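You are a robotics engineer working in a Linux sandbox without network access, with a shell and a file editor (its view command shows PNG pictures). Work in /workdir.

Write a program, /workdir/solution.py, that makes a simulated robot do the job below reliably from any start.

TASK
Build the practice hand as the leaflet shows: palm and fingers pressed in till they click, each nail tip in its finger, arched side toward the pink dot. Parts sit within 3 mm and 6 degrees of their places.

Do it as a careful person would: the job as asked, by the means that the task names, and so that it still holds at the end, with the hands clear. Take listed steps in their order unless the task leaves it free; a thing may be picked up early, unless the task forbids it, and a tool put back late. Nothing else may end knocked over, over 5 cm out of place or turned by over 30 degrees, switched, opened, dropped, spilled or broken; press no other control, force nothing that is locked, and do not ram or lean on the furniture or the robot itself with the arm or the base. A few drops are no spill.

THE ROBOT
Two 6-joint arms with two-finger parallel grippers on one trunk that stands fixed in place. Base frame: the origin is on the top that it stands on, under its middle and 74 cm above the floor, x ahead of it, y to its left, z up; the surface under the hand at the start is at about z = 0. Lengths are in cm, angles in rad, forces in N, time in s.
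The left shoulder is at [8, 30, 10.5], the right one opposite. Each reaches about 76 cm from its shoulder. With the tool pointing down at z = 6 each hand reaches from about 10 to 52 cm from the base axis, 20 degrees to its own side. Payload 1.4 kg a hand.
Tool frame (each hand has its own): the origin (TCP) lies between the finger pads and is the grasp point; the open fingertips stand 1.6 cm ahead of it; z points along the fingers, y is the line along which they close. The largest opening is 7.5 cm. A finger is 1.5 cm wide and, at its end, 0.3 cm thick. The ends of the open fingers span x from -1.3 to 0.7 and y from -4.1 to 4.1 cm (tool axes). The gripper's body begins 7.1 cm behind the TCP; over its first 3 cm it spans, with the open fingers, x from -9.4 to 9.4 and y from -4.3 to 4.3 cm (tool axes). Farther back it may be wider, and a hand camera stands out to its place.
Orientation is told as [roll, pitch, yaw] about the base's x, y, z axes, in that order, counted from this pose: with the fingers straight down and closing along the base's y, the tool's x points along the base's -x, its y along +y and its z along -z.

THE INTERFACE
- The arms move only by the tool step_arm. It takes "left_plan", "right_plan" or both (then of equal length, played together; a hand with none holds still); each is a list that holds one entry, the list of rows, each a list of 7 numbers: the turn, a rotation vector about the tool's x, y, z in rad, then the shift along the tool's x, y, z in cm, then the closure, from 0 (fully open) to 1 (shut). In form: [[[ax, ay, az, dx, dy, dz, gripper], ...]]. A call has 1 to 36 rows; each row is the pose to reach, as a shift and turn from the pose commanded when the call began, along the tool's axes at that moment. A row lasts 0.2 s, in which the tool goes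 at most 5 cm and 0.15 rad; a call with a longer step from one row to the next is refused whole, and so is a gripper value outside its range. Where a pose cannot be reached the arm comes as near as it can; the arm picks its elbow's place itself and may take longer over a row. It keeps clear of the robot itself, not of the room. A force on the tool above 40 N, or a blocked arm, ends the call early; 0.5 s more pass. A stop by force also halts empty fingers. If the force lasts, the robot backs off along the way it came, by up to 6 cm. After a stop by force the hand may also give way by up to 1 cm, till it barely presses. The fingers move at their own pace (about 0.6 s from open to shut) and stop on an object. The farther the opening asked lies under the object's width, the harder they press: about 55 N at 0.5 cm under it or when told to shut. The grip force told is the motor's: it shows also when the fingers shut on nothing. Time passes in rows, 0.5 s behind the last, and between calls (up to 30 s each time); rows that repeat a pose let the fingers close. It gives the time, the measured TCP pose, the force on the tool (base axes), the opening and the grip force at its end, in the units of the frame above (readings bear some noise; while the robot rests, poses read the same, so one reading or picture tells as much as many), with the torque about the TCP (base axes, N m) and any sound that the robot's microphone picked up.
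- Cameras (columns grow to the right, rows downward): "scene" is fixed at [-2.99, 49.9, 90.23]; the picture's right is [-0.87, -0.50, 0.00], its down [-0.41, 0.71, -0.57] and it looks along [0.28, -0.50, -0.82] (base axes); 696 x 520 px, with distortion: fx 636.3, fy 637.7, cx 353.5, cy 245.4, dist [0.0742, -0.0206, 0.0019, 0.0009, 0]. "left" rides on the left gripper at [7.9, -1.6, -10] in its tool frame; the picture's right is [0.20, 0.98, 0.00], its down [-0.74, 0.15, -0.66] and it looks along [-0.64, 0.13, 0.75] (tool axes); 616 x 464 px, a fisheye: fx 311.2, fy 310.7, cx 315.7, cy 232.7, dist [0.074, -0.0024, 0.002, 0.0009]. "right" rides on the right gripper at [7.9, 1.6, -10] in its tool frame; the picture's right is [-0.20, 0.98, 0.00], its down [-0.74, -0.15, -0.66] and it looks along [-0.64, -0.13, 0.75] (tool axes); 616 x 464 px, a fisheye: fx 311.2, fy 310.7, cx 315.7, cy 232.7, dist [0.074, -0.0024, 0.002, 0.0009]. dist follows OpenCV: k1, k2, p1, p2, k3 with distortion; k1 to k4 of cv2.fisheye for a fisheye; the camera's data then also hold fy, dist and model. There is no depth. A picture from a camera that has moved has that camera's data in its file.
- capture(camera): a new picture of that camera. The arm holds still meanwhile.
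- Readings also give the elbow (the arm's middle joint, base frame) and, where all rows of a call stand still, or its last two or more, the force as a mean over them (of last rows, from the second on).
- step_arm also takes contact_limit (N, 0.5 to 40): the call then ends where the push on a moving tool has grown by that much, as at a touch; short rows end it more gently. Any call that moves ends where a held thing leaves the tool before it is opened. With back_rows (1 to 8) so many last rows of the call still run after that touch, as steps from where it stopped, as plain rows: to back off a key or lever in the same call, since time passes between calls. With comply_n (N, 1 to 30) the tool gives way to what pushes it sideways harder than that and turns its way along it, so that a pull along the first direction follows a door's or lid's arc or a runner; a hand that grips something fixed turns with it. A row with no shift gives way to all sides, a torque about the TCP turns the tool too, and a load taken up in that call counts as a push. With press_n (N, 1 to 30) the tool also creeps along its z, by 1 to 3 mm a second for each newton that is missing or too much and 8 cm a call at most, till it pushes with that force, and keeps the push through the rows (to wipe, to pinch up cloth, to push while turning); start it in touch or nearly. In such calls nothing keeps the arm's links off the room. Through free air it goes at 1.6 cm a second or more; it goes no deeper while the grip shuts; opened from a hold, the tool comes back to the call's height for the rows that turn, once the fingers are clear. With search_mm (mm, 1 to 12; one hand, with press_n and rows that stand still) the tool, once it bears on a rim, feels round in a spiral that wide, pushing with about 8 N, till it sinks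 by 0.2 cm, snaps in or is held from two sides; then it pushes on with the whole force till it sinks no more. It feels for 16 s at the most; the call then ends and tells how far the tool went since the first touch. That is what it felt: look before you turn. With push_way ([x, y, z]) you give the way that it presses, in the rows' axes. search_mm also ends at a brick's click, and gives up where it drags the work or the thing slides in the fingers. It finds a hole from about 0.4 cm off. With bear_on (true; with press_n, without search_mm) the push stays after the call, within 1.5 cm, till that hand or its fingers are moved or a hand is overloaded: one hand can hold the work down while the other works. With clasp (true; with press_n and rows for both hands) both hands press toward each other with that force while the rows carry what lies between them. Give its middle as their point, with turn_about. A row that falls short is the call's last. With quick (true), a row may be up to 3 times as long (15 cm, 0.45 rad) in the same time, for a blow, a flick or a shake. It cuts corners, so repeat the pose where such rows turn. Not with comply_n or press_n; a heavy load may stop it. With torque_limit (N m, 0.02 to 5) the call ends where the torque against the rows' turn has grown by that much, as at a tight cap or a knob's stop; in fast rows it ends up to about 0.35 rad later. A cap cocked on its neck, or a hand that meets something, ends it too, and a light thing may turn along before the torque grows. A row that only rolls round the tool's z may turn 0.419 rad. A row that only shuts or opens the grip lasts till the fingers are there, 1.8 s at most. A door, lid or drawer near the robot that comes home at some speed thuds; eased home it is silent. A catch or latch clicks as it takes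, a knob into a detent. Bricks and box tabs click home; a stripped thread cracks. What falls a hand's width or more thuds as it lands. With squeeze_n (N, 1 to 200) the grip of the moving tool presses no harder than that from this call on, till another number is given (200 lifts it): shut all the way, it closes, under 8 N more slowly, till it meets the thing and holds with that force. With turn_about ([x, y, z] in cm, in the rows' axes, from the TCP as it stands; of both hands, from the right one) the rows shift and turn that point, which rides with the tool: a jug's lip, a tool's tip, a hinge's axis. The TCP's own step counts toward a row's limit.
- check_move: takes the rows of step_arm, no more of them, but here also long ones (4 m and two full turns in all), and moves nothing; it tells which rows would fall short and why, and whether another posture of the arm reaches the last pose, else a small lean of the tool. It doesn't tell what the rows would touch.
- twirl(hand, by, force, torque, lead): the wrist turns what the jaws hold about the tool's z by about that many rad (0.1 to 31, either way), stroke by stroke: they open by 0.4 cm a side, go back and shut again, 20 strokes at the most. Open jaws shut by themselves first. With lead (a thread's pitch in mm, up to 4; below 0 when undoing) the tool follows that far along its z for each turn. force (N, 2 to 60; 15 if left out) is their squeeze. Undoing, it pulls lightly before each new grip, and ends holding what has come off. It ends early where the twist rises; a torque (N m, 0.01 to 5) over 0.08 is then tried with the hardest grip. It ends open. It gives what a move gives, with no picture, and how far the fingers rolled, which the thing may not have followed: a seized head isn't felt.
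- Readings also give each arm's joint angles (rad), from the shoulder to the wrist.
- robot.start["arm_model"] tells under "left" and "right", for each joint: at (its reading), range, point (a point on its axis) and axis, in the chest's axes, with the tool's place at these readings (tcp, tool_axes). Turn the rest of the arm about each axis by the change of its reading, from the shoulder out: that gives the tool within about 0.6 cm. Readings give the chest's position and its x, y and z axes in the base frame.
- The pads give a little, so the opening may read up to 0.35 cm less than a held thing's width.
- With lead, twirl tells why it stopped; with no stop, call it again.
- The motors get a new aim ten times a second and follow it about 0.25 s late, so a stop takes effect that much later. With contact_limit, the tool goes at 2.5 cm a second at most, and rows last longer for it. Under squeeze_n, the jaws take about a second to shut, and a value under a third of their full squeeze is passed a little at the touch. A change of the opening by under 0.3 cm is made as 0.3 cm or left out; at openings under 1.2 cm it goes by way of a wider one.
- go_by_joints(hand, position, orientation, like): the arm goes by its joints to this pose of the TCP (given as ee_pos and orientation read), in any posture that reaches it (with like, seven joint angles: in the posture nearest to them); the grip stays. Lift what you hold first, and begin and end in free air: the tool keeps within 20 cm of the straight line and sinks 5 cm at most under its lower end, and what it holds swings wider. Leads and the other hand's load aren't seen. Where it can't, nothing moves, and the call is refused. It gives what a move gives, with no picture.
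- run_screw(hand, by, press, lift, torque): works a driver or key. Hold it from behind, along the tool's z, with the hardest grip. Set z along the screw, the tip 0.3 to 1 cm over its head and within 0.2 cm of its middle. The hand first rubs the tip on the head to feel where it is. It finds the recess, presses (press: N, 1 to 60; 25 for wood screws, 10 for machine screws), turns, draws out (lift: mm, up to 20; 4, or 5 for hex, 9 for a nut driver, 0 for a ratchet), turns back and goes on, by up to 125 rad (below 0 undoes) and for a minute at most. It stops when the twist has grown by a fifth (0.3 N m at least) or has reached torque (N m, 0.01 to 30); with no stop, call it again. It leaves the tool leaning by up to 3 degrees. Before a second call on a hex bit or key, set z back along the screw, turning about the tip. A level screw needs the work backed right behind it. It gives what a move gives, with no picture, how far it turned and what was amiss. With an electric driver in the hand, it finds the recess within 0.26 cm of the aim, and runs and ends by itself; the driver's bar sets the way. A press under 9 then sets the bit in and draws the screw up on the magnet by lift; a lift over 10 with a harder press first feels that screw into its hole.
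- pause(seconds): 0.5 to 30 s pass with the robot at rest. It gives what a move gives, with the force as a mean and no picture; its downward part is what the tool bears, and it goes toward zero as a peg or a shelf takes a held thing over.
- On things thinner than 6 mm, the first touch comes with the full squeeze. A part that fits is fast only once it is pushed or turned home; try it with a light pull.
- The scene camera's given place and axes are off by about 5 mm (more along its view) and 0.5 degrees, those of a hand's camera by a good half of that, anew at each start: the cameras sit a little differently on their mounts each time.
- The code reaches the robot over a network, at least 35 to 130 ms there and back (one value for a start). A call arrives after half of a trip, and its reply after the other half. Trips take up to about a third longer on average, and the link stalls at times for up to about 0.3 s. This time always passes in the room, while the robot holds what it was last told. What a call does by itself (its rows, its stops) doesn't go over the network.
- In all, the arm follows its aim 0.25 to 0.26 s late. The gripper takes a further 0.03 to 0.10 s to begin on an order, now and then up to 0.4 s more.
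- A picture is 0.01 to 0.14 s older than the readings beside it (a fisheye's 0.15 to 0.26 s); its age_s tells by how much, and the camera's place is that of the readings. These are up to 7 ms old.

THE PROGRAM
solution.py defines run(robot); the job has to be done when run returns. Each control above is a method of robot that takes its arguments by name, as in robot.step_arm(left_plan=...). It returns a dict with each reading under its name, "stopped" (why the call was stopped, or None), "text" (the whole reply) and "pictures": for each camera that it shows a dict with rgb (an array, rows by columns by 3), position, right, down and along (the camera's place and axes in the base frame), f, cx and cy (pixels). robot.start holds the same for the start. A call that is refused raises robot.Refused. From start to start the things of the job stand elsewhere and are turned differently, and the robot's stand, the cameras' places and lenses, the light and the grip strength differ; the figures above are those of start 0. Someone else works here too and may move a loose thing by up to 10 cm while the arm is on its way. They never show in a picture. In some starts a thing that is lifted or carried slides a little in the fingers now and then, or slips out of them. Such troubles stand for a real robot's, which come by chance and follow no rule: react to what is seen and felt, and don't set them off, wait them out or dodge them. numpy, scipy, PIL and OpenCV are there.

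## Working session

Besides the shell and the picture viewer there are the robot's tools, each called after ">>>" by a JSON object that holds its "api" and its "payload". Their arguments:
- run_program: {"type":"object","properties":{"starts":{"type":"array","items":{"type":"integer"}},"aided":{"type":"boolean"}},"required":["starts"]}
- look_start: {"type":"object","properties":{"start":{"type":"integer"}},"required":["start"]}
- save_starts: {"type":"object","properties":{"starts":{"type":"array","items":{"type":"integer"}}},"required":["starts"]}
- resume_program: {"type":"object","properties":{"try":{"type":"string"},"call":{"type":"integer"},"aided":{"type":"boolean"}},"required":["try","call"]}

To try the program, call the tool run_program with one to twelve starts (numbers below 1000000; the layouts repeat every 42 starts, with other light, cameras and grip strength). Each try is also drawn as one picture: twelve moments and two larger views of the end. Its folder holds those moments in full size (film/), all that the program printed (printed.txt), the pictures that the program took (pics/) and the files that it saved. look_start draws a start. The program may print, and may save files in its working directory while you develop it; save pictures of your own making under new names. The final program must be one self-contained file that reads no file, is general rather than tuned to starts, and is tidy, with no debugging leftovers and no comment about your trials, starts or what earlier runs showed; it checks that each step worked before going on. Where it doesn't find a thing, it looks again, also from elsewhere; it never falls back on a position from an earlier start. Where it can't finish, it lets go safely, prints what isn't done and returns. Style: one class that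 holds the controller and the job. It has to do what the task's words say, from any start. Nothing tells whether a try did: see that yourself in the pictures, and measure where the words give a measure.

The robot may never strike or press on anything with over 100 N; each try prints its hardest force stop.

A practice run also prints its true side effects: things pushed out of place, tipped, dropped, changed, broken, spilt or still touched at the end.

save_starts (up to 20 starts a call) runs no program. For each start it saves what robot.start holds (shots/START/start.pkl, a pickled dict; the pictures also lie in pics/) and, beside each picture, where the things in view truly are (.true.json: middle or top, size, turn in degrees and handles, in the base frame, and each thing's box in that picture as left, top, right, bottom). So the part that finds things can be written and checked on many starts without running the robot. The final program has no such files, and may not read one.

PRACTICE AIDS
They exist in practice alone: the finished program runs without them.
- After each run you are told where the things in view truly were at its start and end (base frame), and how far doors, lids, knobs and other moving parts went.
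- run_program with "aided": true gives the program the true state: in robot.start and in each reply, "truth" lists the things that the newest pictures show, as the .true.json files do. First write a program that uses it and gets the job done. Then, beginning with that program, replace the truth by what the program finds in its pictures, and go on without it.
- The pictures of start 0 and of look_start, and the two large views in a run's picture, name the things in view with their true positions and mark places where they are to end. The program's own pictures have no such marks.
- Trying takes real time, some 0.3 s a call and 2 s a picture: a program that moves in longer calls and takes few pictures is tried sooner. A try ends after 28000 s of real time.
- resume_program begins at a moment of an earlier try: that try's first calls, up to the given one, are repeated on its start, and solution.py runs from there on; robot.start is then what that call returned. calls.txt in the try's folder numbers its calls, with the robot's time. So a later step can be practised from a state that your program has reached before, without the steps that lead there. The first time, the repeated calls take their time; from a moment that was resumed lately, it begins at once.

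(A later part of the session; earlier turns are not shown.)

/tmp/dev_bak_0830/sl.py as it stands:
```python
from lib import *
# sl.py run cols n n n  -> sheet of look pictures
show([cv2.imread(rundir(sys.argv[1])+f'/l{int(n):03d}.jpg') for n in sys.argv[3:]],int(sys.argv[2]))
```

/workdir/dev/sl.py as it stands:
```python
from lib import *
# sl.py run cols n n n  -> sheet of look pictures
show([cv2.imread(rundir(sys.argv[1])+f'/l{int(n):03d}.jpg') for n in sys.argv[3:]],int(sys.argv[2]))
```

>>> {"api": "run_program", "payload": {"starts": [210,211,212,213,214,215,216,217,218,219], "aided": true}}

```text
start 210: the program ran to its end; ended at 1240 s after 611 calls; force stops 0; side effects: none; picture: runs/046_start210/film.png
truly, at the start (base frame, cm): wrist cuff middle [35.6, 35.4, 0.5], turned -117.0 degrees; wrist piece middle [53.6, 34.1, 1.5], turned 43.0 degrees; yellow nail tip middle [18.4, -3.9, 2.2], turned -92.0 degrees; purple nail tip middle [17.8, -17.5, 2.2], turned -92.0 degrees; teal nail tip middle [18.2, -7.3, 2.2], turned -92.0 degrees; blue nail tip middle [17.9, -14.1, 2.2], turned -92.0 degrees; red nail tip middle [18.1, -10.7, 2.2], turned -92.0 degrees; palm middle [21.9, 19.9, 1.7], turned -116.0 degrees; long finger middle [38.9, -19.7, 5.3], turned -103.0 degrees; medium finger middle [41.7, -7.5, 4.8], turned -103.0 degrees; medium finger middle [39.9, -15.7, 4.8], turned -103.0 degrees; short finger middle [21.5, 8.3, 0.9], turned -76.0 degrees; thumb middle [34.0, -32.4, 0.9], turned -21.0 degrees; finger rack middle [40.8, -11.6, 0.9], turned -103.0 degrees; hand stand middle [36.0, 10.0, 3.8], turned -90.0 degrees; practice hand leaflet middle [61.5, -7.4, 13.3], turned -88.0 degrees
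truly, at the end (base frame, cm): wrist cuff middle [36.0, 10.0, 1.9], turned 90.0 degrees; wrist piece middle [36.0, 10.0, 3.9], turned -89.0 degrees; yellow nail tip middle [18.4, -3.9, 2.2], turned -92.0 degrees; purple nail tip middle [17.8, -17.5, 2.2], turned -92.0 degrees; blue nail tip middle [17.9, -14.1, 2.2], turned -92.0 degrees; red nail tip middle [18.1, -10.7, 2.2], turned -92.0 degrees; palm middle [36.0, 11.3, 9.4], turned -90.0 degrees; long finger middle [36.0, 11.1, 16.9], turned -90.0 degrees; medium finger middle [36.0, 13.3, 16.4], turned -89.0 degrees; medium finger middle [36.0, 8.9, 16.4], turned -91.0 degrees; short finger middle [36.0, 6.7, 15.6], turned -91.0 degrees; thumb middle [36.0, 16.5, 11.8], turned -89.0 degrees
cuff: DROPPED
index finger: DROPPED
short finger: DROPPED
RES  t 1239.5

start 211: the program ran to its end; ended at 2256 s after 1046 calls; force stops 0; side effects: none; picture: runs/046_start211/film.png
truly, at the start (base frame, cm): wrist cuff middle [47.4, 7.4, 0.5], turned 66.0 degrees; wrist piece middle [42.4, 28.6, 1.5], turned 21.0 degrees; yellow nail tip middle [29.1, -11.0, 2.2], turned -85.0 degrees; purple nail tip middle [30.4, -24.5, 2.2], turned -85.0 degrees; teal nail tip middle [29.4, -14.3, 2.2], turned -85.0 degrees; blue nail tip middle [30.1, -21.1, 2.2], turned -85.0 degrees; red nail tip middle [29.7, -17.7, 2.2], turned -85.0 degrees; palm middle [18.5, -3.5, 1.7], turned -30.0 degrees; long finger middle [40.9, -25.4, 5.3], turned -98.0 degrees; medium finger middle [42.7, -12.9, 4.8], turned -98.0 degrees; medium finger middle [41.5, -21.2, 4.8], turned -98.0 degrees; short finger middle [49.7, -18.3, 0.9], turned 159.0 degrees; thumb middle [30.9, 27.3, 0.9], turned 23.0 degrees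; finger rack middle [42.1, -17.1, 0.9], turned -98.0 degrees; tip rack middle [29.7, -17.7, 0.7], turned -85.0 degrees; hand stand middle [36.0, 5.0, 3.8], turned -90.0 degrees
truly, at the end (base frame, cm): wrist cuff middle [36.0, 5.0, 1.9], turned 89.0 degrees; wrist piece middle [36.0, 5.0, 3.9], turned -89.0 degrees; yellow nail tip middle [29.1, -11.0, 2.2], turned -85.0 degrees; purple nail tip middle [30.4, -24.5, 2.2], turned -85.0 degrees; teal nail tip middle [29.4, -14.3, 2.2], turned -85.0 degrees; blue nail tip middle [30.1, -21.1, 2.2], turned -85.0 degrees; red nail tip middle [29.7, -17.7, 2.2], turned -85.0 degrees; palm middle [36.0, 6.3, 9.4], turned -90.0 degrees; long finger middle [36.0, 6.1, 16.9], turned -91.0 degrees; medium finger middle [36.0, 8.3, 16.4], turned -90.0 degrees; medium finger middle [36.0, 3.9, 16.4], turned -89.0 degrees; short finger middle [36.0, 1.7, 15.6], turned -90.0 degrees; thumb middle [36.0, 11.5, 11.8], turned -89.0 degrees; tip rack middle [29.7, -17.7, 0.7], turned -85.0 degrees; finger rack middle [42.2, -17.1, 0.9], turned -98.0 degrees
wrist piece: DROPPED
index finger: DROPPED
index finger: the index finger wasn't found
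index finger: the index finger is turned another way
middle finger: DROPPED
middle finger: the middle finger is turned another way
RES  t 2255.7

start 212: the program ran to its end; ended at 1556 s after 712 calls; force stops 0; side effects: none; picture: runs/046_start212/film.png
truly, at the start (base frame, cm): wrist cuff middle [30.5, 12.2, 0.5], turned -114.0 degrees; wrist piece middle [30.5, 23.8, 1.5], turned 114.0 degrees; yellow nail tip middle [23.6, -16.5, 2.2], turned -92.0 degrees; purple nail tip middle [23.1, -30.1, 2.2], turned -92.0 degrees; teal nail tip middle [23.5, -19.9, 2.2], turned -92.0 degrees; blue nail tip middle [23.3, -26.7, 2.2], turned -92.0 degrees; red nail tip middle [23.4, -23.3, 2.2], turned -92.0 degrees; palm middle [10.3, 15.5, 1.7], turned -6.0 degrees; long finger middle [45.3, -23.1, 5.3], turned -85.0 degrees; medium finger middle [44.3, -10.5, 4.8], turned -85.0 degrees; medium finger middle [45.0, -18.9, 4.8], turned -85.0 degrees; short finger middle [47.2, 3.3, 0.9], turned 84.0 degrees; thumb middle [34.4, -42.9, 0.9], turned 104.0 degrees; finger rack middle [44.7, -14.7, 0.9], turned -85.0 degrees; practice hand leaflet middle [60.3, -30.6, 13.3], turned -89.0 degrees; tip rack middle [23.4, -23.3, 0.7], turned -92.0 degrees
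truly, at the end (base frame, cm): wrist cuff middle [31.0, 0.0, 1.9], turned -89.0 degrees; wrist piece middle [31.0, 0.0, 3.9], turned 91.0 degrees; yellow nail tip middle [23.6, -16.5, 2.2], turned -92.0 degrees; purple nail tip middle [23.1, -30.1, 2.2], turned -92.0 degrees; teal nail tip middle [23.5, -19.9, 2.2], turned -92.0 degrees; blue nail tip middle [23.3, -26.7, 2.2], turned -92.0 degrees; red nail tip middle [23.4, -23.3, 2.2], turned -92.0 degrees; palm middle [31.0, 1.3, 9.4], turned -90.0 degrees; long finger middle [31.0, 1.1, 16.9], turned -89.0 degrees; medium finger middle [31.0, 3.3, 16.4], turned -91.0 degrees; medium finger middle [31.0, -1.1, 16.4], turned -89.0 degrees; short finger middle [31.0, -3.3, 15.6], turned -90.0 degrees; thumb middle [31.0, 6.5, 11.8], turned -90.0 degrees; tip rack middle [23.4, -23.3, 0.7], turned -92.0 degrees; practice hand leaflet middle [60.3, -30.6, 13.3], turned -89.0 degrees
palm: DROPPED
middle finger: DROPPED
middle finger: the middle finger is turned another way
ring finger: DROPPED
short finger: the short finger is turned another way
RES  t 1555.7

start 213: the program ran to its end; ended at 1713 s after 803 calls; force stops 0; side effects: none; picture: runs/046_start213/film.png
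truly, at the start (base frame, cm): wrist cuff middle [22.5, 25.0, 0.5], turned 179.0 degrees; wrist piece middle [48.0, 8.5, 1.5], turned 176.0 degrees; yellow nail tip middle [30.5, -16.0, 2.2], turned -113.0 degrees; purple nail tip middle [25.3, -28.5, 2.2], turned -113.0 degrees; teal nail tip middle [29.2, -19.1, 2.2], turned -113.0 degrees; blue nail tip middle [26.6, -25.4, 2.2], turned -113.0 degrees; red nail tip middle [27.9, -22.2, 2.2], turned -113.0 degrees; palm middle [45.3, 30.4, 1.7], turned 107.0 degrees; long finger middle [43.1, -28.0, 5.3], turned -79.0 degrees; medium finger middle [40.7, -15.6, 4.8], turned -79.0 degrees; medium finger middle [42.3, -23.9, 4.8], turned -79.0 degrees; short finger middle [46.9, 4.0, 0.9], turned 70.0 degrees; thumb middle [34.7, 24.3, 0.9], turned -87.0 degrees; finger rack middle [41.5, -19.7, 0.9], turned -79.0 degrees; tip rack middle [27.9, -22.2, 0.7], turned -113.0 degrees; practice hand leaflet middle [60.5, -27.1, 13.3], turned -96.0 degrees
truly, at the end (base frame, cm): wrist cuff middle [31.0, 5.0, 1.9], turned 91.0 degrees; wrist piece middle [31.0, 5.0, 3.9], turned 92.0 degrees; yellow nail tip middle [30.5, -16.0, 2.2], turned -113.0 degrees; purple nail tip middle [25.3, -28.5, 2.2], turned -113.0 degrees; teal nail tip middle [29.2, -19.1, 2.2], turned -113.0 degrees; blue nail tip middle [26.6, -25.4, 2.2], turned -113.0 degrees; red nail tip middle [27.9, -22.2, 2.2], turned -113.0 degrees; palm middle [31.0, 6.3, 9.4], turned -90.0 degrees; long finger middle [31.0, 6.1, 16.9], turned -90.0 degrees; medium finger middle [31.0, 8.3, 16.4], turned -91.0 degrees; medium finger middle [31.0, 3.9, 16.4], turned -90.0 degrees; short finger middle [31.0, 1.7, 15.6], turned -89.0 degrees; thumb middle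 [31.0, 11.5, 11.8], turned -91.0 degrees; tip rack middle [27.9, -22.2, 0.7], turned -113.0 degrees; finger rack middle [41.6, -19.7, 0.9], turned -79.0 degrees; practice hand leaflet middle [60.5, -27.1, 13.3], turned -96.0 degrees
cuff: DROPPED
palm: the jaws don't get to the palm
ring finger: DROPPED
thumb: DROPPED
short finger: the short finger is turned another way
RES  t 1713.3

start 214: the program ran to its end; ended at 1168 s after 594 calls; force stops 0; side effects: none; picture: runs/046_start214/film.png
truly, at the start (base frame, cm): wrist cuff middle [34.9, 40.8, 0.5], turned -5.0 degrees; wrist piece middle [24.4, 16.1, 1.5], turned 47.0 degrees; yellow nail tip middle [29.8, -15.7, 2.2], turned -98.0 degrees; purple nail tip middle [27.8, -29.1, 2.2], turned -98.0 degrees; teal nail tip middle [29.3, -19.1, 2.2], turned -98.0 degrees; blue nail tip middle [28.3, -25.8, 2.2], turned -98.0 degrees; red nail tip middle [28.8, -22.4, 2.2], turned -98.0 degrees; palm middle [44.0, 24.1, 1.7], turned -141.0 degrees; long finger middle [41.4, -24.7, 5.3], turned -84.0 degrees; medium finger middle [40.1, -12.2, 4.8], turned -84.0 degrees; medium finger middle [41.0, -20.5, 4.8], turned -84.0 degrees; short finger middle [49.5, -14.5, 0.9], turned 128.0 degrees; thumb middle [24.2, 4.2, 0.9], turned -119.0 degrees; finger rack middle [40.6, -16.4, 0.9], turned -84.0 degrees; tip rack middle [28.8, -22.4, 0.7], turned -98.0 degrees; practice hand leaflet middle [65.9, -28.4, 13.3], turned -89.0 degrees
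truly, at the end (base frame, cm): wrist cuff middle [36.0, 5.0, 1.9], turned -89.0 degrees; wrist piece middle [36.0, 5.0, 3.9], turned 90.0 degrees; yellow nail tip middle [29.8, -15.7, 2.2], turned -98.0 degrees; purple nail tip middle [27.8, -29.1, 2.2], turned -98.0 degrees; teal nail tip middle [29.3, -19.1, 2.2], turned -98.0 degrees; blue nail tip middle [28.3, -25.8, 2.2], turned -98.0 degrees; red nail tip middle [28.8, -22.4, 2.2], turned -98.0 degrees; palm middle [36.0, 6.3, 9.4], turned -90.0 degrees; long finger middle [36.0, 6.1, 16.9], turned -91.0 degrees; medium finger middle [36.0, 8.3, 16.4], turned -88.0 degrees; medium finger middle [36.0, 3.9, 16.4], turned -90.0 degrees; short finger middle [36.0, 1.7, 15.6], turned -90.0 degrees; thumb middle [36.1, 11.5, 11.8], turned -89.0 degrees; tip rack middle [28.8, -22.4, 0.7], turned -98.0 degrees; finger rack middle [40.6, -16.4, 0.9], turned -84.0 degrees
wrist piece: DROPPED
thumb: DROPPED
short finger: DROPPED
RES  t 1167.9

start 215: the program ran to its end; ended at 1606 s after 768 calls; force stops 0; side effects: none; picture: runs/046_start215/film.png
truly, at the start (base frame, cm): wrist cuff middle [4.1, 11.6, 0.5], turned 76.0 degrees; wrist piece middle [10.9, -7.1, 1.5], turned -6.0 degrees; yellow nail tip middle [36.3, -20.6, 2.2], turned -19.0 degrees; purple nail tip middle [49.2, -25.0, 2.2], turned -19.0 degrees; teal nail tip middle [39.5, -21.7, 2.2], turned -19.0 degrees; red nail tip middle [42.7, -22.8, 2.2], turned -19.0 degrees; palm middle [14.7, 7.4, 1.7], turned 30.0 degrees; long finger middle [53.4, -19.5, 5.3], turned -52.0 degrees; medium finger middle [45.6, -9.6, 4.8], turned -52.0 degrees; medium finger middle [50.8, -16.2, 4.8], turned -52.0 degrees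; short finger middle [61.7, -12.8, 0.9], turned 105.0 degrees; thumb middle [46.6, 6.7, 0.9], turned -142.0 degrees; tip rack middle [42.7, -22.8, 0.7], turned -19.0 degrees; finger rack middle [48.2, -12.9, 0.9], turned -52.0 degrees; hand stand middle [29.0, 0.7, 3.8], turned -45.0 degrees; practice hand leaflet middle [69.8, 7.3, 13.3], turned -50.0 degrees
truly, at the end (base frame, cm): wrist cuff middle [29.0, 0.7, 1.9], turned -44.0 degrees; wrist piece middle [29.0, 0.7, 3.9], turned -45.0 degrees; yellow nail tip middle [36.3, -20.6, 2.2], turned -19.0 degrees; purple nail tip middle [49.2, -25.0, 2.2], turned -19.0 degrees; teal nail tip middle [39.5, -21.7, 2.2], turned -19.0 degrees; blue nail tip middle [46.0, -23.9, 2.2], turned -19.0 degrees; red nail tip middle [42.7, -22.8, 2.2], turned -19.0 degrees; palm middle [28.1, 1.6, 9.4], turned -45.0 degrees; long finger middle [28.2, 1.5, 16.9], turned -43.0 degrees; medium finger middle [26.7, 3.0, 16.4], turned -44.0 degrees; medium finger middle [29.8, -0.1, 16.4], turned -45.0 degrees; short finger middle [31.3, -1.6, 15.6], turned -45.0 degrees; thumb middle [24.4, 5.3, 11.8], turned -44.0 degrees; tip rack middle [42.7, -22.8, 0.7], turned -19.0 degrees
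palm: DROPPED
index finger: DROPPED
RES  t 1605.5

start 216: the program ran to its end; ended at 1594 s after 750 calls; force stops 1, the hardest at 44 N; side effects: none; picture: runs/046_start216/film.png
truly, at the start (base frame, cm): wrist cuff middle [24.4, -1.1, 0.5], turned 25.0 degrees; wrist piece middle [21.0, 32.6, 1.5], turned 61.0 degrees; yellow nail tip middle [25.1, -14.4, 2.2], turned -84.0 degrees; purple nail tip middle [26.6, -27.9, 2.2], turned -84.0 degrees; teal nail tip middle [25.4, -17.7, 2.2], turned -84.0 degrees; blue nail tip middle [26.2, -24.5, 2.2], turned -84.0 degrees; red nail tip middle [25.8, -21.1, 2.2], turned -84.0 degrees; palm middle [49.4, 29.5, 1.7], turned 114.0 degrees; long finger middle [41.5, -25.8, 5.3], turned -79.0 degrees; medium finger middle [39.1, -13.4, 4.8], turned -79.0 degrees; medium finger middle [40.7, -21.7, 4.8], turned -79.0 degrees; short finger middle [47.0, 9.5, 0.9], turned -94.0 degrees; thumb middle [51.1, -1.2, 0.9], turned 66.0 degrees; finger rack middle [39.9, -17.6, 0.9], turned -79.0 degrees; tip rack middle [25.8, -21.1, 0.7], turned -84.0 degrees; practice hand leaflet middle [60.9, -27.8, 13.3], turned -78.0 degrees
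truly, at the end (base frame, cm): wrist cuff middle [36.0, 5.0, 1.9], turned 90.0 degrees; wrist piece middle [36.0, 5.0, 3.9], turned -90.0 degrees; yellow nail tip middle [25.1, -14.4, 2.2], turned -84.0 degrees; purple nail tip middle [26.6, -27.9, 2.2], turned -84.0 degrees; teal nail tip middle [25.4, -17.7, 2.2], turned -84.0 degrees; blue nail tip middle [26.2, -24.5, 2.2], turned -84.0 degrees; red nail tip middle [25.8, -21.1, 2.2], turned -84.0 degrees; palm middle [36.0, 6.3, 9.4], turned -90.0 degrees; long finger middle [36.0, 6.1, 16.9], turned -91.0 degrees; medium finger middle [36.0, 8.3, 16.4], turned -91.0 degrees; medium finger middle [36.0, 3.9, 16.4], turned -90.0 degrees; short finger middle [36.0, 1.7, 15.6], turned -90.0 degrees; thumb middle [36.0, 11.5, 11.8], turned -90.0 degrees; tip rack middle [25.8, -21.1, 0.7], turned -84.0 degrees; practice hand leaflet middle [60.9, -27.8, 13.3], turned -78.0 degrees; finger rack middle [39.8, -17.5, 0.9], turned -79.0 degrees
cuff: DROPPED
middle finger: DROPPED
middle finger: the middle finger is turned another way
thumb: the left arm didn't get all the way
RES  t 1594.0

start 217: the program ran to its end; ended at 1215 s after 602 calls; force stops 0; side effects: none; picture: runs/046_start217/film.png
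truly, at the start (base frame, cm): wrist cuff middle [22.6, 14.6, 0.5], turned -112.0 degrees; yellow nail tip middle [27.3, 1.9, 2.2], turned -87.0 degrees; purple nail tip middle [27.9, -11.7, 2.2], turned -87.0 degrees; teal nail tip middle [27.4, -1.5, 2.2], turned -87.0 degrees; blue nail tip middle [27.7, -8.3, 2.2], turned -87.0 degrees; red nail tip middle [27.6, -4.9, 2.2], turned -87.0 degrees; palm middle [33.9, 39.3, 1.7], turned -149.0 degrees; long finger middle [43.8, -20.7, 5.3], turned -67.0 degrees; medium finger middle [39.0, -9.1, 4.8], turned -67.0 degrees; medium finger middle [42.2, -16.8, 4.8], turned -67.0 degrees; short finger middle [44.3, 3.8, 0.9], turned -111.0 degrees; thumb middle [15.9, -6.8, 0.9], turned -129.0 degrees; hand stand middle [36.0, 15.0, 3.8], turned -90.0 degrees; finger rack middle [40.6, -12.9, 0.9], turned -67.0 degrees; tip rack middle [27.6, -4.9, 0.7], turned -87.0 degrees; practice hand leaflet middle [68.1, -16.7, 13.3], turned -81.0 degrees
truly, at the end (base frame, cm): wrist cuff middle [36.0, 15.0, 1.9], turned -89.0 degrees; wrist piece middle [36.0, 15.0, 3.9], turned 90.0 degrees; yellow nail tip middle [27.3, 1.9, 2.2], turned -87.0 degrees; teal nail tip middle [27.4, -1.5, 2.2], turned -87.0 degrees; blue nail tip middle [27.7, -8.3, 2.2], turned -87.0 degrees; red nail tip middle [27.6, -4.9, 2.2], turned -87.0 degrees; palm middle [36.0, 16.3, 9.4], turned -90.0 degrees; long finger middle [36.0, 16.1, 16.9], turned -92.0 degrees; medium finger middle [36.0, 18.3, 16.4], turned -88.0 degrees; medium finger middle [36.0, 13.9, 16.4], turned -90.0 degrees; short finger middle [36.0, 11.7, 15.6], turned -90.0 degrees; thumb middle [36.0, 21.5, 11.8], turned -89.0 degrees; hand stand middle [36.0, 15.0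, 3.8], turned -90.0 degrees
wrist piece: DROPPED
ring finger: DROPPED
RES  t 1214.6

start 218: the program ran to its end; ended at 1276 s after 624 calls; force stops 0; side effects: none; picture: runs/046_start218/film.png
truly, at the start (base frame, cm): wrist cuff middle [29.5, 32.9, 0.5], turned 168.0 degrees; wrist piece middle [9.5, 14.3, 1.5], turned -92.0 degrees; yellow nail tip middle [21.4, -15.1, 2.2], turned -72.0 degrees; purple nail tip middle [25.5, -28.1, 2.2], turned -72.0 degrees; teal nail tip middle [22.4, -18.4, 2.2], turned -72.0 degrees; blue nail tip middle [24.5, -24.8, 2.2], turned -72.0 degrees; red nail tip middle [23.5, -21.6, 2.2], turned -72.0 degrees; palm middle [49.4, 19.7, 1.7], turned 39.0 degrees; long finger middle [51.2, -33.3, 5.3], turned -74.0 degrees; medium finger middle [47.7, -21.2, 4.8], turned -74.0 degrees; medium finger middle [50.1, -29.3, 4.8], turned -74.0 degrees; short finger middle [38.7, -27.1, 0.9], turned -55.0 degrees; thumb middle [48.9, 3.6, 0.9], turned -98.0 degrees; finger rack middle [48.9, -25.2, 0.9], turned -74.0 degrees; tip rack middle [23.5, -21.6, 0.7], turned -72.0 degrees; practice hand leaflet middle [67.4, -29.5, 13.3], turned -87.0 degrees
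truly, at the end (base frame, cm): wrist cuff middle [36.0, -5.0, 1.9], turned 90.0 degrees; wrist piece middle [36.0, -5.0, 3.9], turned 91.0 degrees; yellow nail tip middle [21.4, -15.1, 2.2], turned -72.0 degrees; purple nail tip middle [25.5, -28.1, 2.2], turned -72.0 degrees; teal nail tip middle [22.4, -18.4, 2.2], turned -72.0 degrees; blue nail tip middle [24.5, -24.8, 2.2], turned -72.0 degrees; red nail tip middle [23.5, -21.6, 2.2], turned -72.0 degrees; palm middle [36.0, -3.7, 9.4], turned -90.0 degrees; long finger middle [36.0, -3.9, 16.9], turned -91.0 degrees; medium finger middle [36.0, -1.7, 16.4], turned -90.0 degrees; medium finger middle [36.0, -6.1, 16.4], turned -91.0 degrees; short finger middle [36.0, -8.3, 15.6], turned -90.0 degrees; thumb middle [36.0, 1.5, 11.8], turned -90.0 degrees; tip rack middle [23.5, -21.6, 0.7], turned -72.0 degrees; finger rack middle [48.9, -25.2, 0.9], turned -74.0 degrees
palm: the jaws don't get to the palm
palm: DROPPED
thumb: the thumb slipped out of the left hand
thumb: DROPPED
RES  t 1275.3

start 219: the program ran to its end; ended at 1343 s after 620 calls; force stops 0; side effects: none; picture: runs/046_start219/film.png
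truly, at the start (base frame, cm): wrist cuff middle [9.1, -7.8, 0.5], turned 13.0 degrees; wrist piece middle [17.3, 12.2, 1.5], turned 130.0 degrees; yellow nail tip middle [19.3, -9.9, 2.2], turned -89.0 degrees; teal nail tip middle [19.4, -13.3, 2.2], turned -89.0 degrees; blue nail tip middle [19.6, -20.1, 2.2], turned -89.0 degrees; red nail tip middle [19.5, -16.7, 2.2], turned -89.0 degrees; palm middle [34.7, 23.6, 1.7], turned 171.0 degrees; long finger middle [29.1, -33.6, 5.3], turned -98.0 degrees; medium finger middle [30.8, -21.1, 4.8], turned -98.0 degrees; medium finger middle [29.7, -29.5, 4.8], turned -98.0 degrees; short finger middle [2.5, -16.3, 0.9], turned -107.0 degrees; thumb middle [36.8, 4.1, 0.9], turned -177.0 degrees; practice hand leaflet middle [51.7, -31.3, 13.3], turned -76.0 degrees; finger rack middle [30.2, -25.3, 0.9], turned -98.0 degrees; tip rack middle [19.5, -16.7, 0.7], turned -89.0 degrees; hand stand middle [26.0, 0.0, 3.8], turned -90.0 degrees
truly, at the end (base frame, cm): wrist cuff middle [26.0, 0.0, 1.9], turned 90.0 degrees; wrist piece middle [26.0, 0.0, 3.9], turned 90.0 degrees; yellow nail tip middle [19.3, -9.9, 2.2], turned -89.0 degrees; purple nail tip middle [19.7, -23.5, 2.2], turned -89.0 degrees; teal nail tip middle [19.4, -13.3, 2.2], turned -89.0 degrees; blue nail tip middle [19.6, -20.1, 2.2], turned -89.0 degrees; red nail tip middle [19.5, -16.7, 2.2], turned -89.0 degrees; palm middle [26.0, 1.3, 9.4], turned -90.0 degrees; long finger middle [26.0, 1.1, 16.9], turned -90.0 degrees; medium finger middle [26.0, 3.3, 16.4], turned -91.0 degrees; medium finger middle [26.0, -1.1, 16.4], turned -90.0 degrees; short finger middle [26.0, -3.3, 15.6], turned -90.0 degrees; thumb middle [26.0, 6.6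, 11.8], turned -90.0 degrees; practice hand leaflet middle [51.7, -31.3, 13.3], turned -76.0 degrees; finger rack middle [30.2, -25.3, 0.9], turned -98.0 degrees; tip rack middle [19.5, -16.7, 0.7], turned -89.0 degrees
cuff: DROPPED
short finger: DROPPED
RES  t 1343.3
```

```bash
cd /workdir/dev; cat seg.sh; echo ---216; W=170 ./seg.sh 046_start216 ring 45; echo ---218; W=170 ./seg.sh 046_start218 ring 30
```

```text
#!/bin/bash
# seg.sh run_startK from_checkpoint [lines]
sed -E 's/ [lr]:[a-z ]{3,4}[0-9]+\/[0-9]+//g' /workdir/runs/$1/log.txt | awk -v a="== checkpoint $2" 'index($0,a)==1{f=1} f' | sed -E 's/ +/ /g; s/close_in miss/ci/; s/ strain / s/' | awk '{ if ($1=="look" || $1=="ci") printf "%s;", $0; else print $0 }' | head -${3:-60} | cut -c1-${W:-260}
---216
== checkpoint ring finger: call 469 t=957
 TRUE ring finger 0,0,1/0/0 stand [36.0, 5.0] -90.0
 search 111 thumb+2.4/78,2.4/78 short+2.3/73,2.2/70
 look 112 thumb q0.78 try0 s0;shove left 7.7 [-6.488 -0.894 0. ] ( 8.0 -0.6 -21.2|-13.2 -54.3 -3.4)
 look 113 thumb q0.80 try0 s1; ci 2.2 [-2.142 -0.291 -1.118]; ci 0 [-0.175 -0.182 -1.038]; search 114 thumb+2.5/78,2.5/78 short+2.1/72,2.1/73
 look 115 thumb q0.76 try0 s2;shove left 20.3 [-5.066 -1.238 0. ] (-21.9 39.3 11.9|63.7 34.2 4.2)
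 look 116 thumb q0.73 try4a s14; ci 2.2 [ 4.753 6.852 -2.171]; ci 2.2 [ 6.654 6.55 -3.8 ]; ci 2.2 [5.875 5.755 1.37 ]; ! 501 step_arm stopped in row 13 (left hand): the f
thumb: the left arm didn't get all the way
 search 117 thumb+2.4/80,2.4/80 short+2.2/74,2.2/74
 look 118 thumb q0.80 try0 s0;pick thumb right 8.2 tool z [-0.224 0.837 -0.5 ] y [0.966 0.259 0. ]
 look 119 thumb q0.75 try0 s1; ci 2.2 [ 0.848 0.022 -1.498]; ci 0 [-0.084 -0.073 0.23 ]; grasp width 1.76 1.8
 look 120 thumb q0.69 try0 s4;held inf 7.3
 look 121 thumb q0.70 try0 s0; look 122 thumb q0.74 try0 s4; ci 2.2 [ 2.303 1.3 -1.154]; ci 0 [-0.234 -0.852 -0.867]; grasp width 0.78 0.9
 look 123 thumb q0.76 try0 s1;held inf 4.8
 look 124 thumb q0.71 try0 s1; look 125 thumb q0.73 try0 s5; ci 2.2 [-0.401 -0.384 -1.26 ]; ci 0 [-0.075 0.542 -0.032]; grasp width 1.82 1.8
 look 126 thumb q0.72 try0 s8;held inf 7.6
 look 127 thumb q0.73 try0 s0; look 128 thumb q0.75 try0 s3; ci 2.2 [-1.098 1.266 -0.138]; ci 0 [ 1.23 0.522 -1.174]; grasp width 0.68 0.72
 look 129 thumb q0.73 try0 s7;held inf 5.4
 look 130 thumb q0.72 try0 s2; look 131 thumb q0.80 try0 s1; ci 2.2 [-1.104 1.133 -0.319]; ci 0 [-1.228 0.082 -0.654]; grasp width 1.77 1.8
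 look 132 thumb q0.79 try0 s3;held 2.3 False
 look 133 thumb q0.72 try3 s19; look 134 thumb q0.74 try0 s9; peck 0 miss ( -0.4 -1.3 -3.7|-0.2 -0.6 0.3) off ( -0.6 -1.1 0.7| 0.0 -0.5 0.1)
 look 135 thumb q0.72 try0 s7; peck 1 miss ( -0.3 0.8 0.8| 0.1 0.2 -0.0) off ( -0.4 0.3 -5.8|-0.1 0.3 -0.1)
 look 136 thumb q0.74 try0 s12; down ( -0.3 0.4 1.3| 0.8 0.1 -0.2)
 press 10 c 0.61 [ 0.455 -0.509 1.39 ] []
 press 15 c 0.61 [ 0.427 -0.636 1.394] []
 press 19 c 0.61 [ 1.753 -1.51 1.394] []
 ! 617 step_arm None {'heard': 'snap'}
 press 23 c 0.61 [ 1.47 -1.312 0.168] ['snap']
 look 137 thumb q0.77 try0 s9; released ( -0.2 0.2 0.1| 0.1 0.2 0.6) ['snap']
== checkpoint thumb: call 622 t=1295
 TRUE thumb 1,0,0/0/0 stand [36.0, 5.0] -90.0
 search 138 short+2.4/76,2.4/77
 look 139 short q0.77 try0 s2; roll [ -3. -17. -8. -7. -6. -13. -2.]
shove left 6.9 [-1.151 -6.238 0. ] ( 57.0 -19.7 18.6|-22.2 -64.9 -0.6)
 look 140 short q0.75 try0 s5; roll [-10. -10. -5. -7. -14. -13. -2.]
 ci 2.2 [-1.127 0.18 -0.864]; ci 0 [ 0.385 0.184 -0.579]; search 141 short+2.4/78,2.4/78
 look 142 short q0.78 try0 s1; roll [-11. -11. -6. -6. -11. -14. -1.]
shove left 6.5 [-0.859 5.46 0. ] ( 11.3 -0.8 12.8|-4.4 -66.8 -0.2)
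 look 143 short q0.75 try0 s2; roll [-2. -2. -2. -0. 1. 0. -1.]
 ci 2.2 [0.892 0.604 0.691]; ci 0 [ 0.375 0.243 -0.746]; search 144 short+2.4/76,2.4/74
 look 145 short q0.73 try0 s1; roll [ -5. -16. -5. -6. -6. -13. -1.]
pick short finger left 100.8 tool z [ 0. 1. -0.] y [-1. 0. 0.]
 look 146 short q0.65 try0 s3; roll [ -3. -16. -9. -2. -13. -10. -11.]
 ci 2.2 [-0.195 -0.161 -0.999]; ci 0 [0.702 1.842 0.335]; grasp width 1.69 1.8
 look 147 short q0.73 try0 s5; roll [-21. -17. -21.]
---218
== checkpoint ring finger: call 409 t=807
 TRUE ring finger -0,0,1/-1/0 stand [36.0, -5.0] -90.0
 search 95 thumb+2.4/79,2.4/79 short+1.2/22,1.1/16
 look 96 thumb q0.79 try0 s0;pick thumb left 7.1 tool z [-0. -0.966 -0.259] y [-1. 0. 0.]
 look 97 thumb q0.77 try0 s1; ci 2.2 [0.15 1.622 1.036]; ci 0 [-1.215 0.896 -1.002]; grasp width 1.71 1.8
 ! 424 step_arm stopped in row 7 (left hand): the held thing left the tool; the commanded pose is now the measured one {'stopped in row 7 (left hand)': 'the held thing le
thumb: the thumb slipped out of the left hand
 search 98 thumb+2.5/79,2.4/79 short+1.7/48,1.7/46
 search 99 thumb+2.4/81,2.4/81 short+1.1/21,1.1/18
 look 100 thumb q0.81 try0 s0;pick thumb right 7.2 tool z [-0.224 -0.837 -0.5 ] y [-0.966 0.259 0. ]
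 look 101 thumb q0.78 try0 s1; ci 2.2 [-3.596 1.978 -4.639]; ci 2.2 [ 0.227 -0.295 1.554]; ci 0 [-0.707 -0.038 -0.288]; grasp width 1.71 1.8
 look 102 thumb q0.76 try0 s6; ! 451 step_arm None {'heard': 'thud'}
thumb: DROPPED
 search 103 thumb+2.4/78,2.4/78 short+1.5/34,1.4/31
 search 104 thumb+2.4/80,2.4/80 short+1.6/43,1.6/43
 look 105 thumb q0.79 try0 s1;pick thumb left 7.1 tool z [-0.183 -0.683 -0.707] y [-0.966 0.259 0. ]
 look 106 thumb q0.74 try0 s1; ci 2.2 [-2.096 -0.389 -0.489]; ci 0 [ 0.461 -0.629 -0.737]; grasp width 1.74 1.8
 look 107 thumb q0.75 try0 s4;held inf 5.9
 look 108 thumb q0.77 try0 s2; look 109 thumb q0.76 try0 s4; ci 2.2 [-1.353 1.656 -2.271]; ci 0 [-0.861 0.456 -0.165]; grasp width 0.59 0.72
 look 110 thumb q0.75 try0 s1;held inf 3.2
 look 111 thumb q0.74 try0 s0; look 112 thumb q0.77 try0 s4; ci 2.2 [-1.672 -0.409 -0.071]; ci 0 [-0.414 1.476 0.145]; grasp width 1.71 1.8
 look 113 thumb q0.75 try0 s2;held 0.5 False
 look 114 thumb q0.78 try8 s17; look 115 thumb q0.72 try0 s20; peck 0 miss ( -1.4 0.3 -1.8|-0.3 0.5 -0.2) off ( -1.1 -0.3 2.3|-0.3 0.6 -0.3)
 look 116 thumb q0.71 try0 s11; peck 1 miss ( -0.9 0.1 -1.0|-0.2 0.0 0.1) off ( -0.7 -0.1 -7.6|-0.1 0.2 0.1)
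 look 117 thumb q0.73 try0 s17; down ( -0.0 0.0 1.0| 0.6 -0.2 0.2)
 press 10 c 0.39 [-0.497 -0.187 0.628] []
 press 15 c 0.39 [-0.118 0.31 0.53 ] []
 press 19 c 0.39 [-0.479 -0.151 0.529] []
 press 23 c 0.39 [0.107 0.661 0.541] []
 ! 533 step_arm None {'heard': 'snap'}
```

```bash
cd /workdir/dev; echo ---211; W=170 ./seg.sh 046_start211 palm 70
```

```text
---211
== checkpoint palm: call 245 t=497
 TRUE palm 0,0,0/0/0 stand [36.0, 5.0] -90.0
 way 379 254
 look 57 finger q0.84 try0 s4; look 58 index q0.71 try0 s1;pick index finger left 0.8 tool z [ 0. 0.707 -0.707] y [-1. 0. 0.]
 look 59 finger q0.84 try0 s7; ci 2.2 [-3.595 -1.231 -2.658]; ci 2.2 [ 0.779 0.475 -0.071]; ci 0 [ 0.05 -0.595 -2.21 ]; ci 0 [1.048 0.258 1.084]; ci 0 [-0.25 -1.057 -0.25
 look 60 finger q0.84 try0 s4; look 61 finger q0.83 tryj0.00 s2; look 62 finger q0.02 tryj0.82 s0; jam [599. 6.]
 look 63 index q0.79 try0 s1;index finger: DROPPED
 search 64 index+2.0/67,2.0/67 thumb+2.4/100,2.0/59 short+2.4/100,2.0/58
 search 65 index-1.9/63,1.9/63 thumb+2.0/58,2.0/58 short+2.0/57,2.0/57
 search 66 index-2.0/63,1.9/58 thumb+2.1/63,2.1/63 short+2.0/56,2.0/56
 search 67 index-2.0/70,1.7/54 thumb+2.1/100,1.9/55 short+1.9/56,1.9/54
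 search 68 index-2.2/73,2.2/73 thumb+2.1/100,1.9/52 short+2.0/60,2.0/59
 search 69 index-1.9/61,1.9/59 thumb+2.1/100,2.1/62 short+2.1/59,2.0/59
 search 70 index-1.8/63,1.8/61 thumb+2.2/70,2.1/100 short+2.2/74,2.0/61
 search 71 index-1.2/30,1.2/30 thumb+2.4/80,2.4/80 short+2.2/100,1.5/33
 search 72 index-1.8/56,1.8/57 thumb+2.4/100,1.9/58 short+2.2/100,1.9/54
 search 73 index+2.0/70,2.0/67 thumb+2.4/100,2.0/63 short+2.2/100,1.9/58
 search 74 index-2.0/64,2.0/64 thumb+1.8/47,1.8/47 short+1.9/49,1.9/49
 search 75 index-2.0/63,2.0/63 thumb+2.3/68,2.3/68 short+2.4/74,2.3/73
 search 76 index-2.1/71,2.0/70 thumb+2.2/69,2.2/68 short+2.4/77,2.4/77
 search 77 index-2.0/65,2.0/64 thumb+2.1/100,2.0/57 short+2.4/100,1.9/52
 search 78 index-1.5/43,1.5/43 thumb+2.5/80,2.5/80 short+2.4/100,1.7/42
 search 79 index-1.8/64,1.6/54 thumb+2.5/100,2.1/69 short+2.4/100,2.2/78
 search 80 thumb+2.5/100 short+2.4/100
 search 81 index-1.2/40,1.2/40 thumb+2.5/100 short+2.4/100
 search 82 index-2.1/66,2.0/64 thumb+2.5/100,2.2/66 short+2.4/100,2.0/54
 search 83 index-1.7/52,1.7/52 thumb+2.5/100,2.2/66 short+2.4/100,2.3/71
 search 84 index-1.1/24,1.1/24 thumb+2.5/100,2.5/80 short+2.4/100,1.6/42
 search 85 index-1.7/65,1.5/52 thumb+2.5/100,1.7/61 short+2.4/100,1.8/65
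 search 86 index-1.7/50,1.7/49 thumb+2.5/100,2.4/78 short+2.4/100,2.0/54
 search 87 thumb+2.5/100 short+2.4/100
 search 88 thumb+2.5/100 short+2.4/100
 search 89 index+1.9/63,1.9/61 thumb+2.5/100,2.1/64 short+2.4/100,1.9/55
 search 90 index-2.0/66,2.0/66 thumb+2.0/59,2.0/59 short+1.9/54,1.9/54
 search 91 index-2.2/73,2.1/73 thumb+2.3/66,2.2/66 short+2.3/73,2.3/73
 search 92 index-1.9/56,1.8/58 thumb+2.1/100,1.9/54 short+2.3/100,1.8/48
 search 93 index-1.9/60,1.8/60 thumb+2.1/100,1.9/52 short+2.3/100,1.9/52
 search 94 index-2.0/64,2.0/64 thumb+2.1/100,2.0/58 short+2.3/100,2.0/55
 search 95 index-2.1/73,2.1/72 thumb+2.2/66,2.2/66 short+2.3/100,2.3/73
 search 96 index-1.5/52,1.5/51 thumb+2.5/80,2.5/80 short+2.3/100,1.7/42
 search 97 index-2.0/65,2.0/65 thumb+2.5/100,2.1/66 short+2.3/100,2.1/64
 search 98 index-1.3/45,1.3/45 thumb+2.5/100 short+2.3/100
 search 99 index-1.8/55,1.8/55 thumb+2.5/100,2.1/64 short+2.3/100,2.3/69
 search 100 index-1.5/55,1.3/44 thumb+2.5/100,1.6/60 short+2.3/100,1.5/53
 search 101 index-1.5/45,1.4/40 thumb+2.5/100 short+2.3/100
 search 102 index-1.2/33,1.2/33 thumb+2.5/100,2.4/79 short+2.3/100,1.6/41
 search 103 thumb+2.5/100 short+2.3/100
 search 104 thumb+2.5/100 short+2.3/100
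 search 105 thumb+2.5/100 short+2.3/100
 search 106 index+2.0/71,2.0/65 thumb+2.5/100,2.3/71 short+2.4/77,2.4/77
 search 107 index-2.0/65,2.0/65 thumb+2.0/57,2.0/55 short+1.9/53,1.9/54
 search 108 index-2.1/71,2.0/65 thumb+2.3/69,2.3/69 short+2.3/71,2.3/72
 search 109 index-2.1/72,2.0/64 thumb+2.1/100,2.0/56 short+2.3/100,1.9/50
 search 110 index-1.9/62,1.9/62 thumb+2.1/100,2.0/57 short+2.3/100,2.0/57
 search 111 index-2.0/65,1.9/64 thumb+2.3/72,2.3/72 short+2.5/79,2.5/79
 search 112 index-1.4/49,1.4/48 thumb+2.2/77,2.1/100 short+2.5/100,1.5/44
 search 113 index+2.0/72,1.9/66 thumb+2.2/65,2.2/100 short+2.5/100,2.4/76
 search 114 index-1.9/59,1.9/60 thumb+1.9/54,1.9/55 short+2.0/53,1.9/50
 search 115 index-1.9/70,1.8/69 thumb+1.6/57,1.5/51 short+1.6/54,1.6/54
 search 116 index-1.9/62,1.9/62 thumb+2.0/56,1.9/55 short+1.9/53,1.9/51
 search 117 index+1.9/61,1.9/60 thumb+1.9/57,1.9/55 short+1.9/53,1.9/53
 search 118 index-1.9/61,1.8/61 thumb+1.9/54,1.9/54 short+1.9/52,1.9/51
index finger: the index finger wasn't found
 way 246 146
 look 119 finger q0.84 try8 s8; look 120 index q0.04 try26 s1; search 121 finge+2.3/74,2.1/68
 way 246 146
 look 122 finger q0.84 try8 s1; look 123 index q0.04 try26 s0; way 253 142
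 look 124 finger q0.84 try8 s4; look 125 index q0.10 try26 s1; search 126 finge+2.3/75,2.2/67
 way 254 143
 look 127 finger q0.84 try8 s1; look 128 index q0.06 try26 s0; way 256 155
```

```bash
cd /workdir/dev; grep -n -A6 -E '^ *! 501' ../runs/046_start216/log.txt | cut -c1-600; python sl.py 046_start211 3 64 65 68 73 89 106
```

```text
244:      ! 501 step_arm stopped in row 13 (left hand): the force on the tool passed its limit at 44 N (the readings are from after the stop); the commanded pose is now the measured one {'stopped in row 13 (left hand)': 'the force on the tool passed its limit at 44 N (the readings are from after the stop); the commanded pose is now the measured one'}
245-thumb: the left arm didn't get all the way
246-      search 117 thumb+2.4/80,2.4/80 short+2.2/74,2.2/74
247-      look 118 thumb q0.80 try0 strain 0 r:thum83/158
248-pick thumb right 8.2 tool z [-0.224  0.837 -0.5  ] y [0.966 0.259 0.   ]
249-      look 119 thumb q0.75 try0 strain 1 r:thum78/140
250-   close_in miss 2.2 [ 0.848  0.022 -1.498]
```

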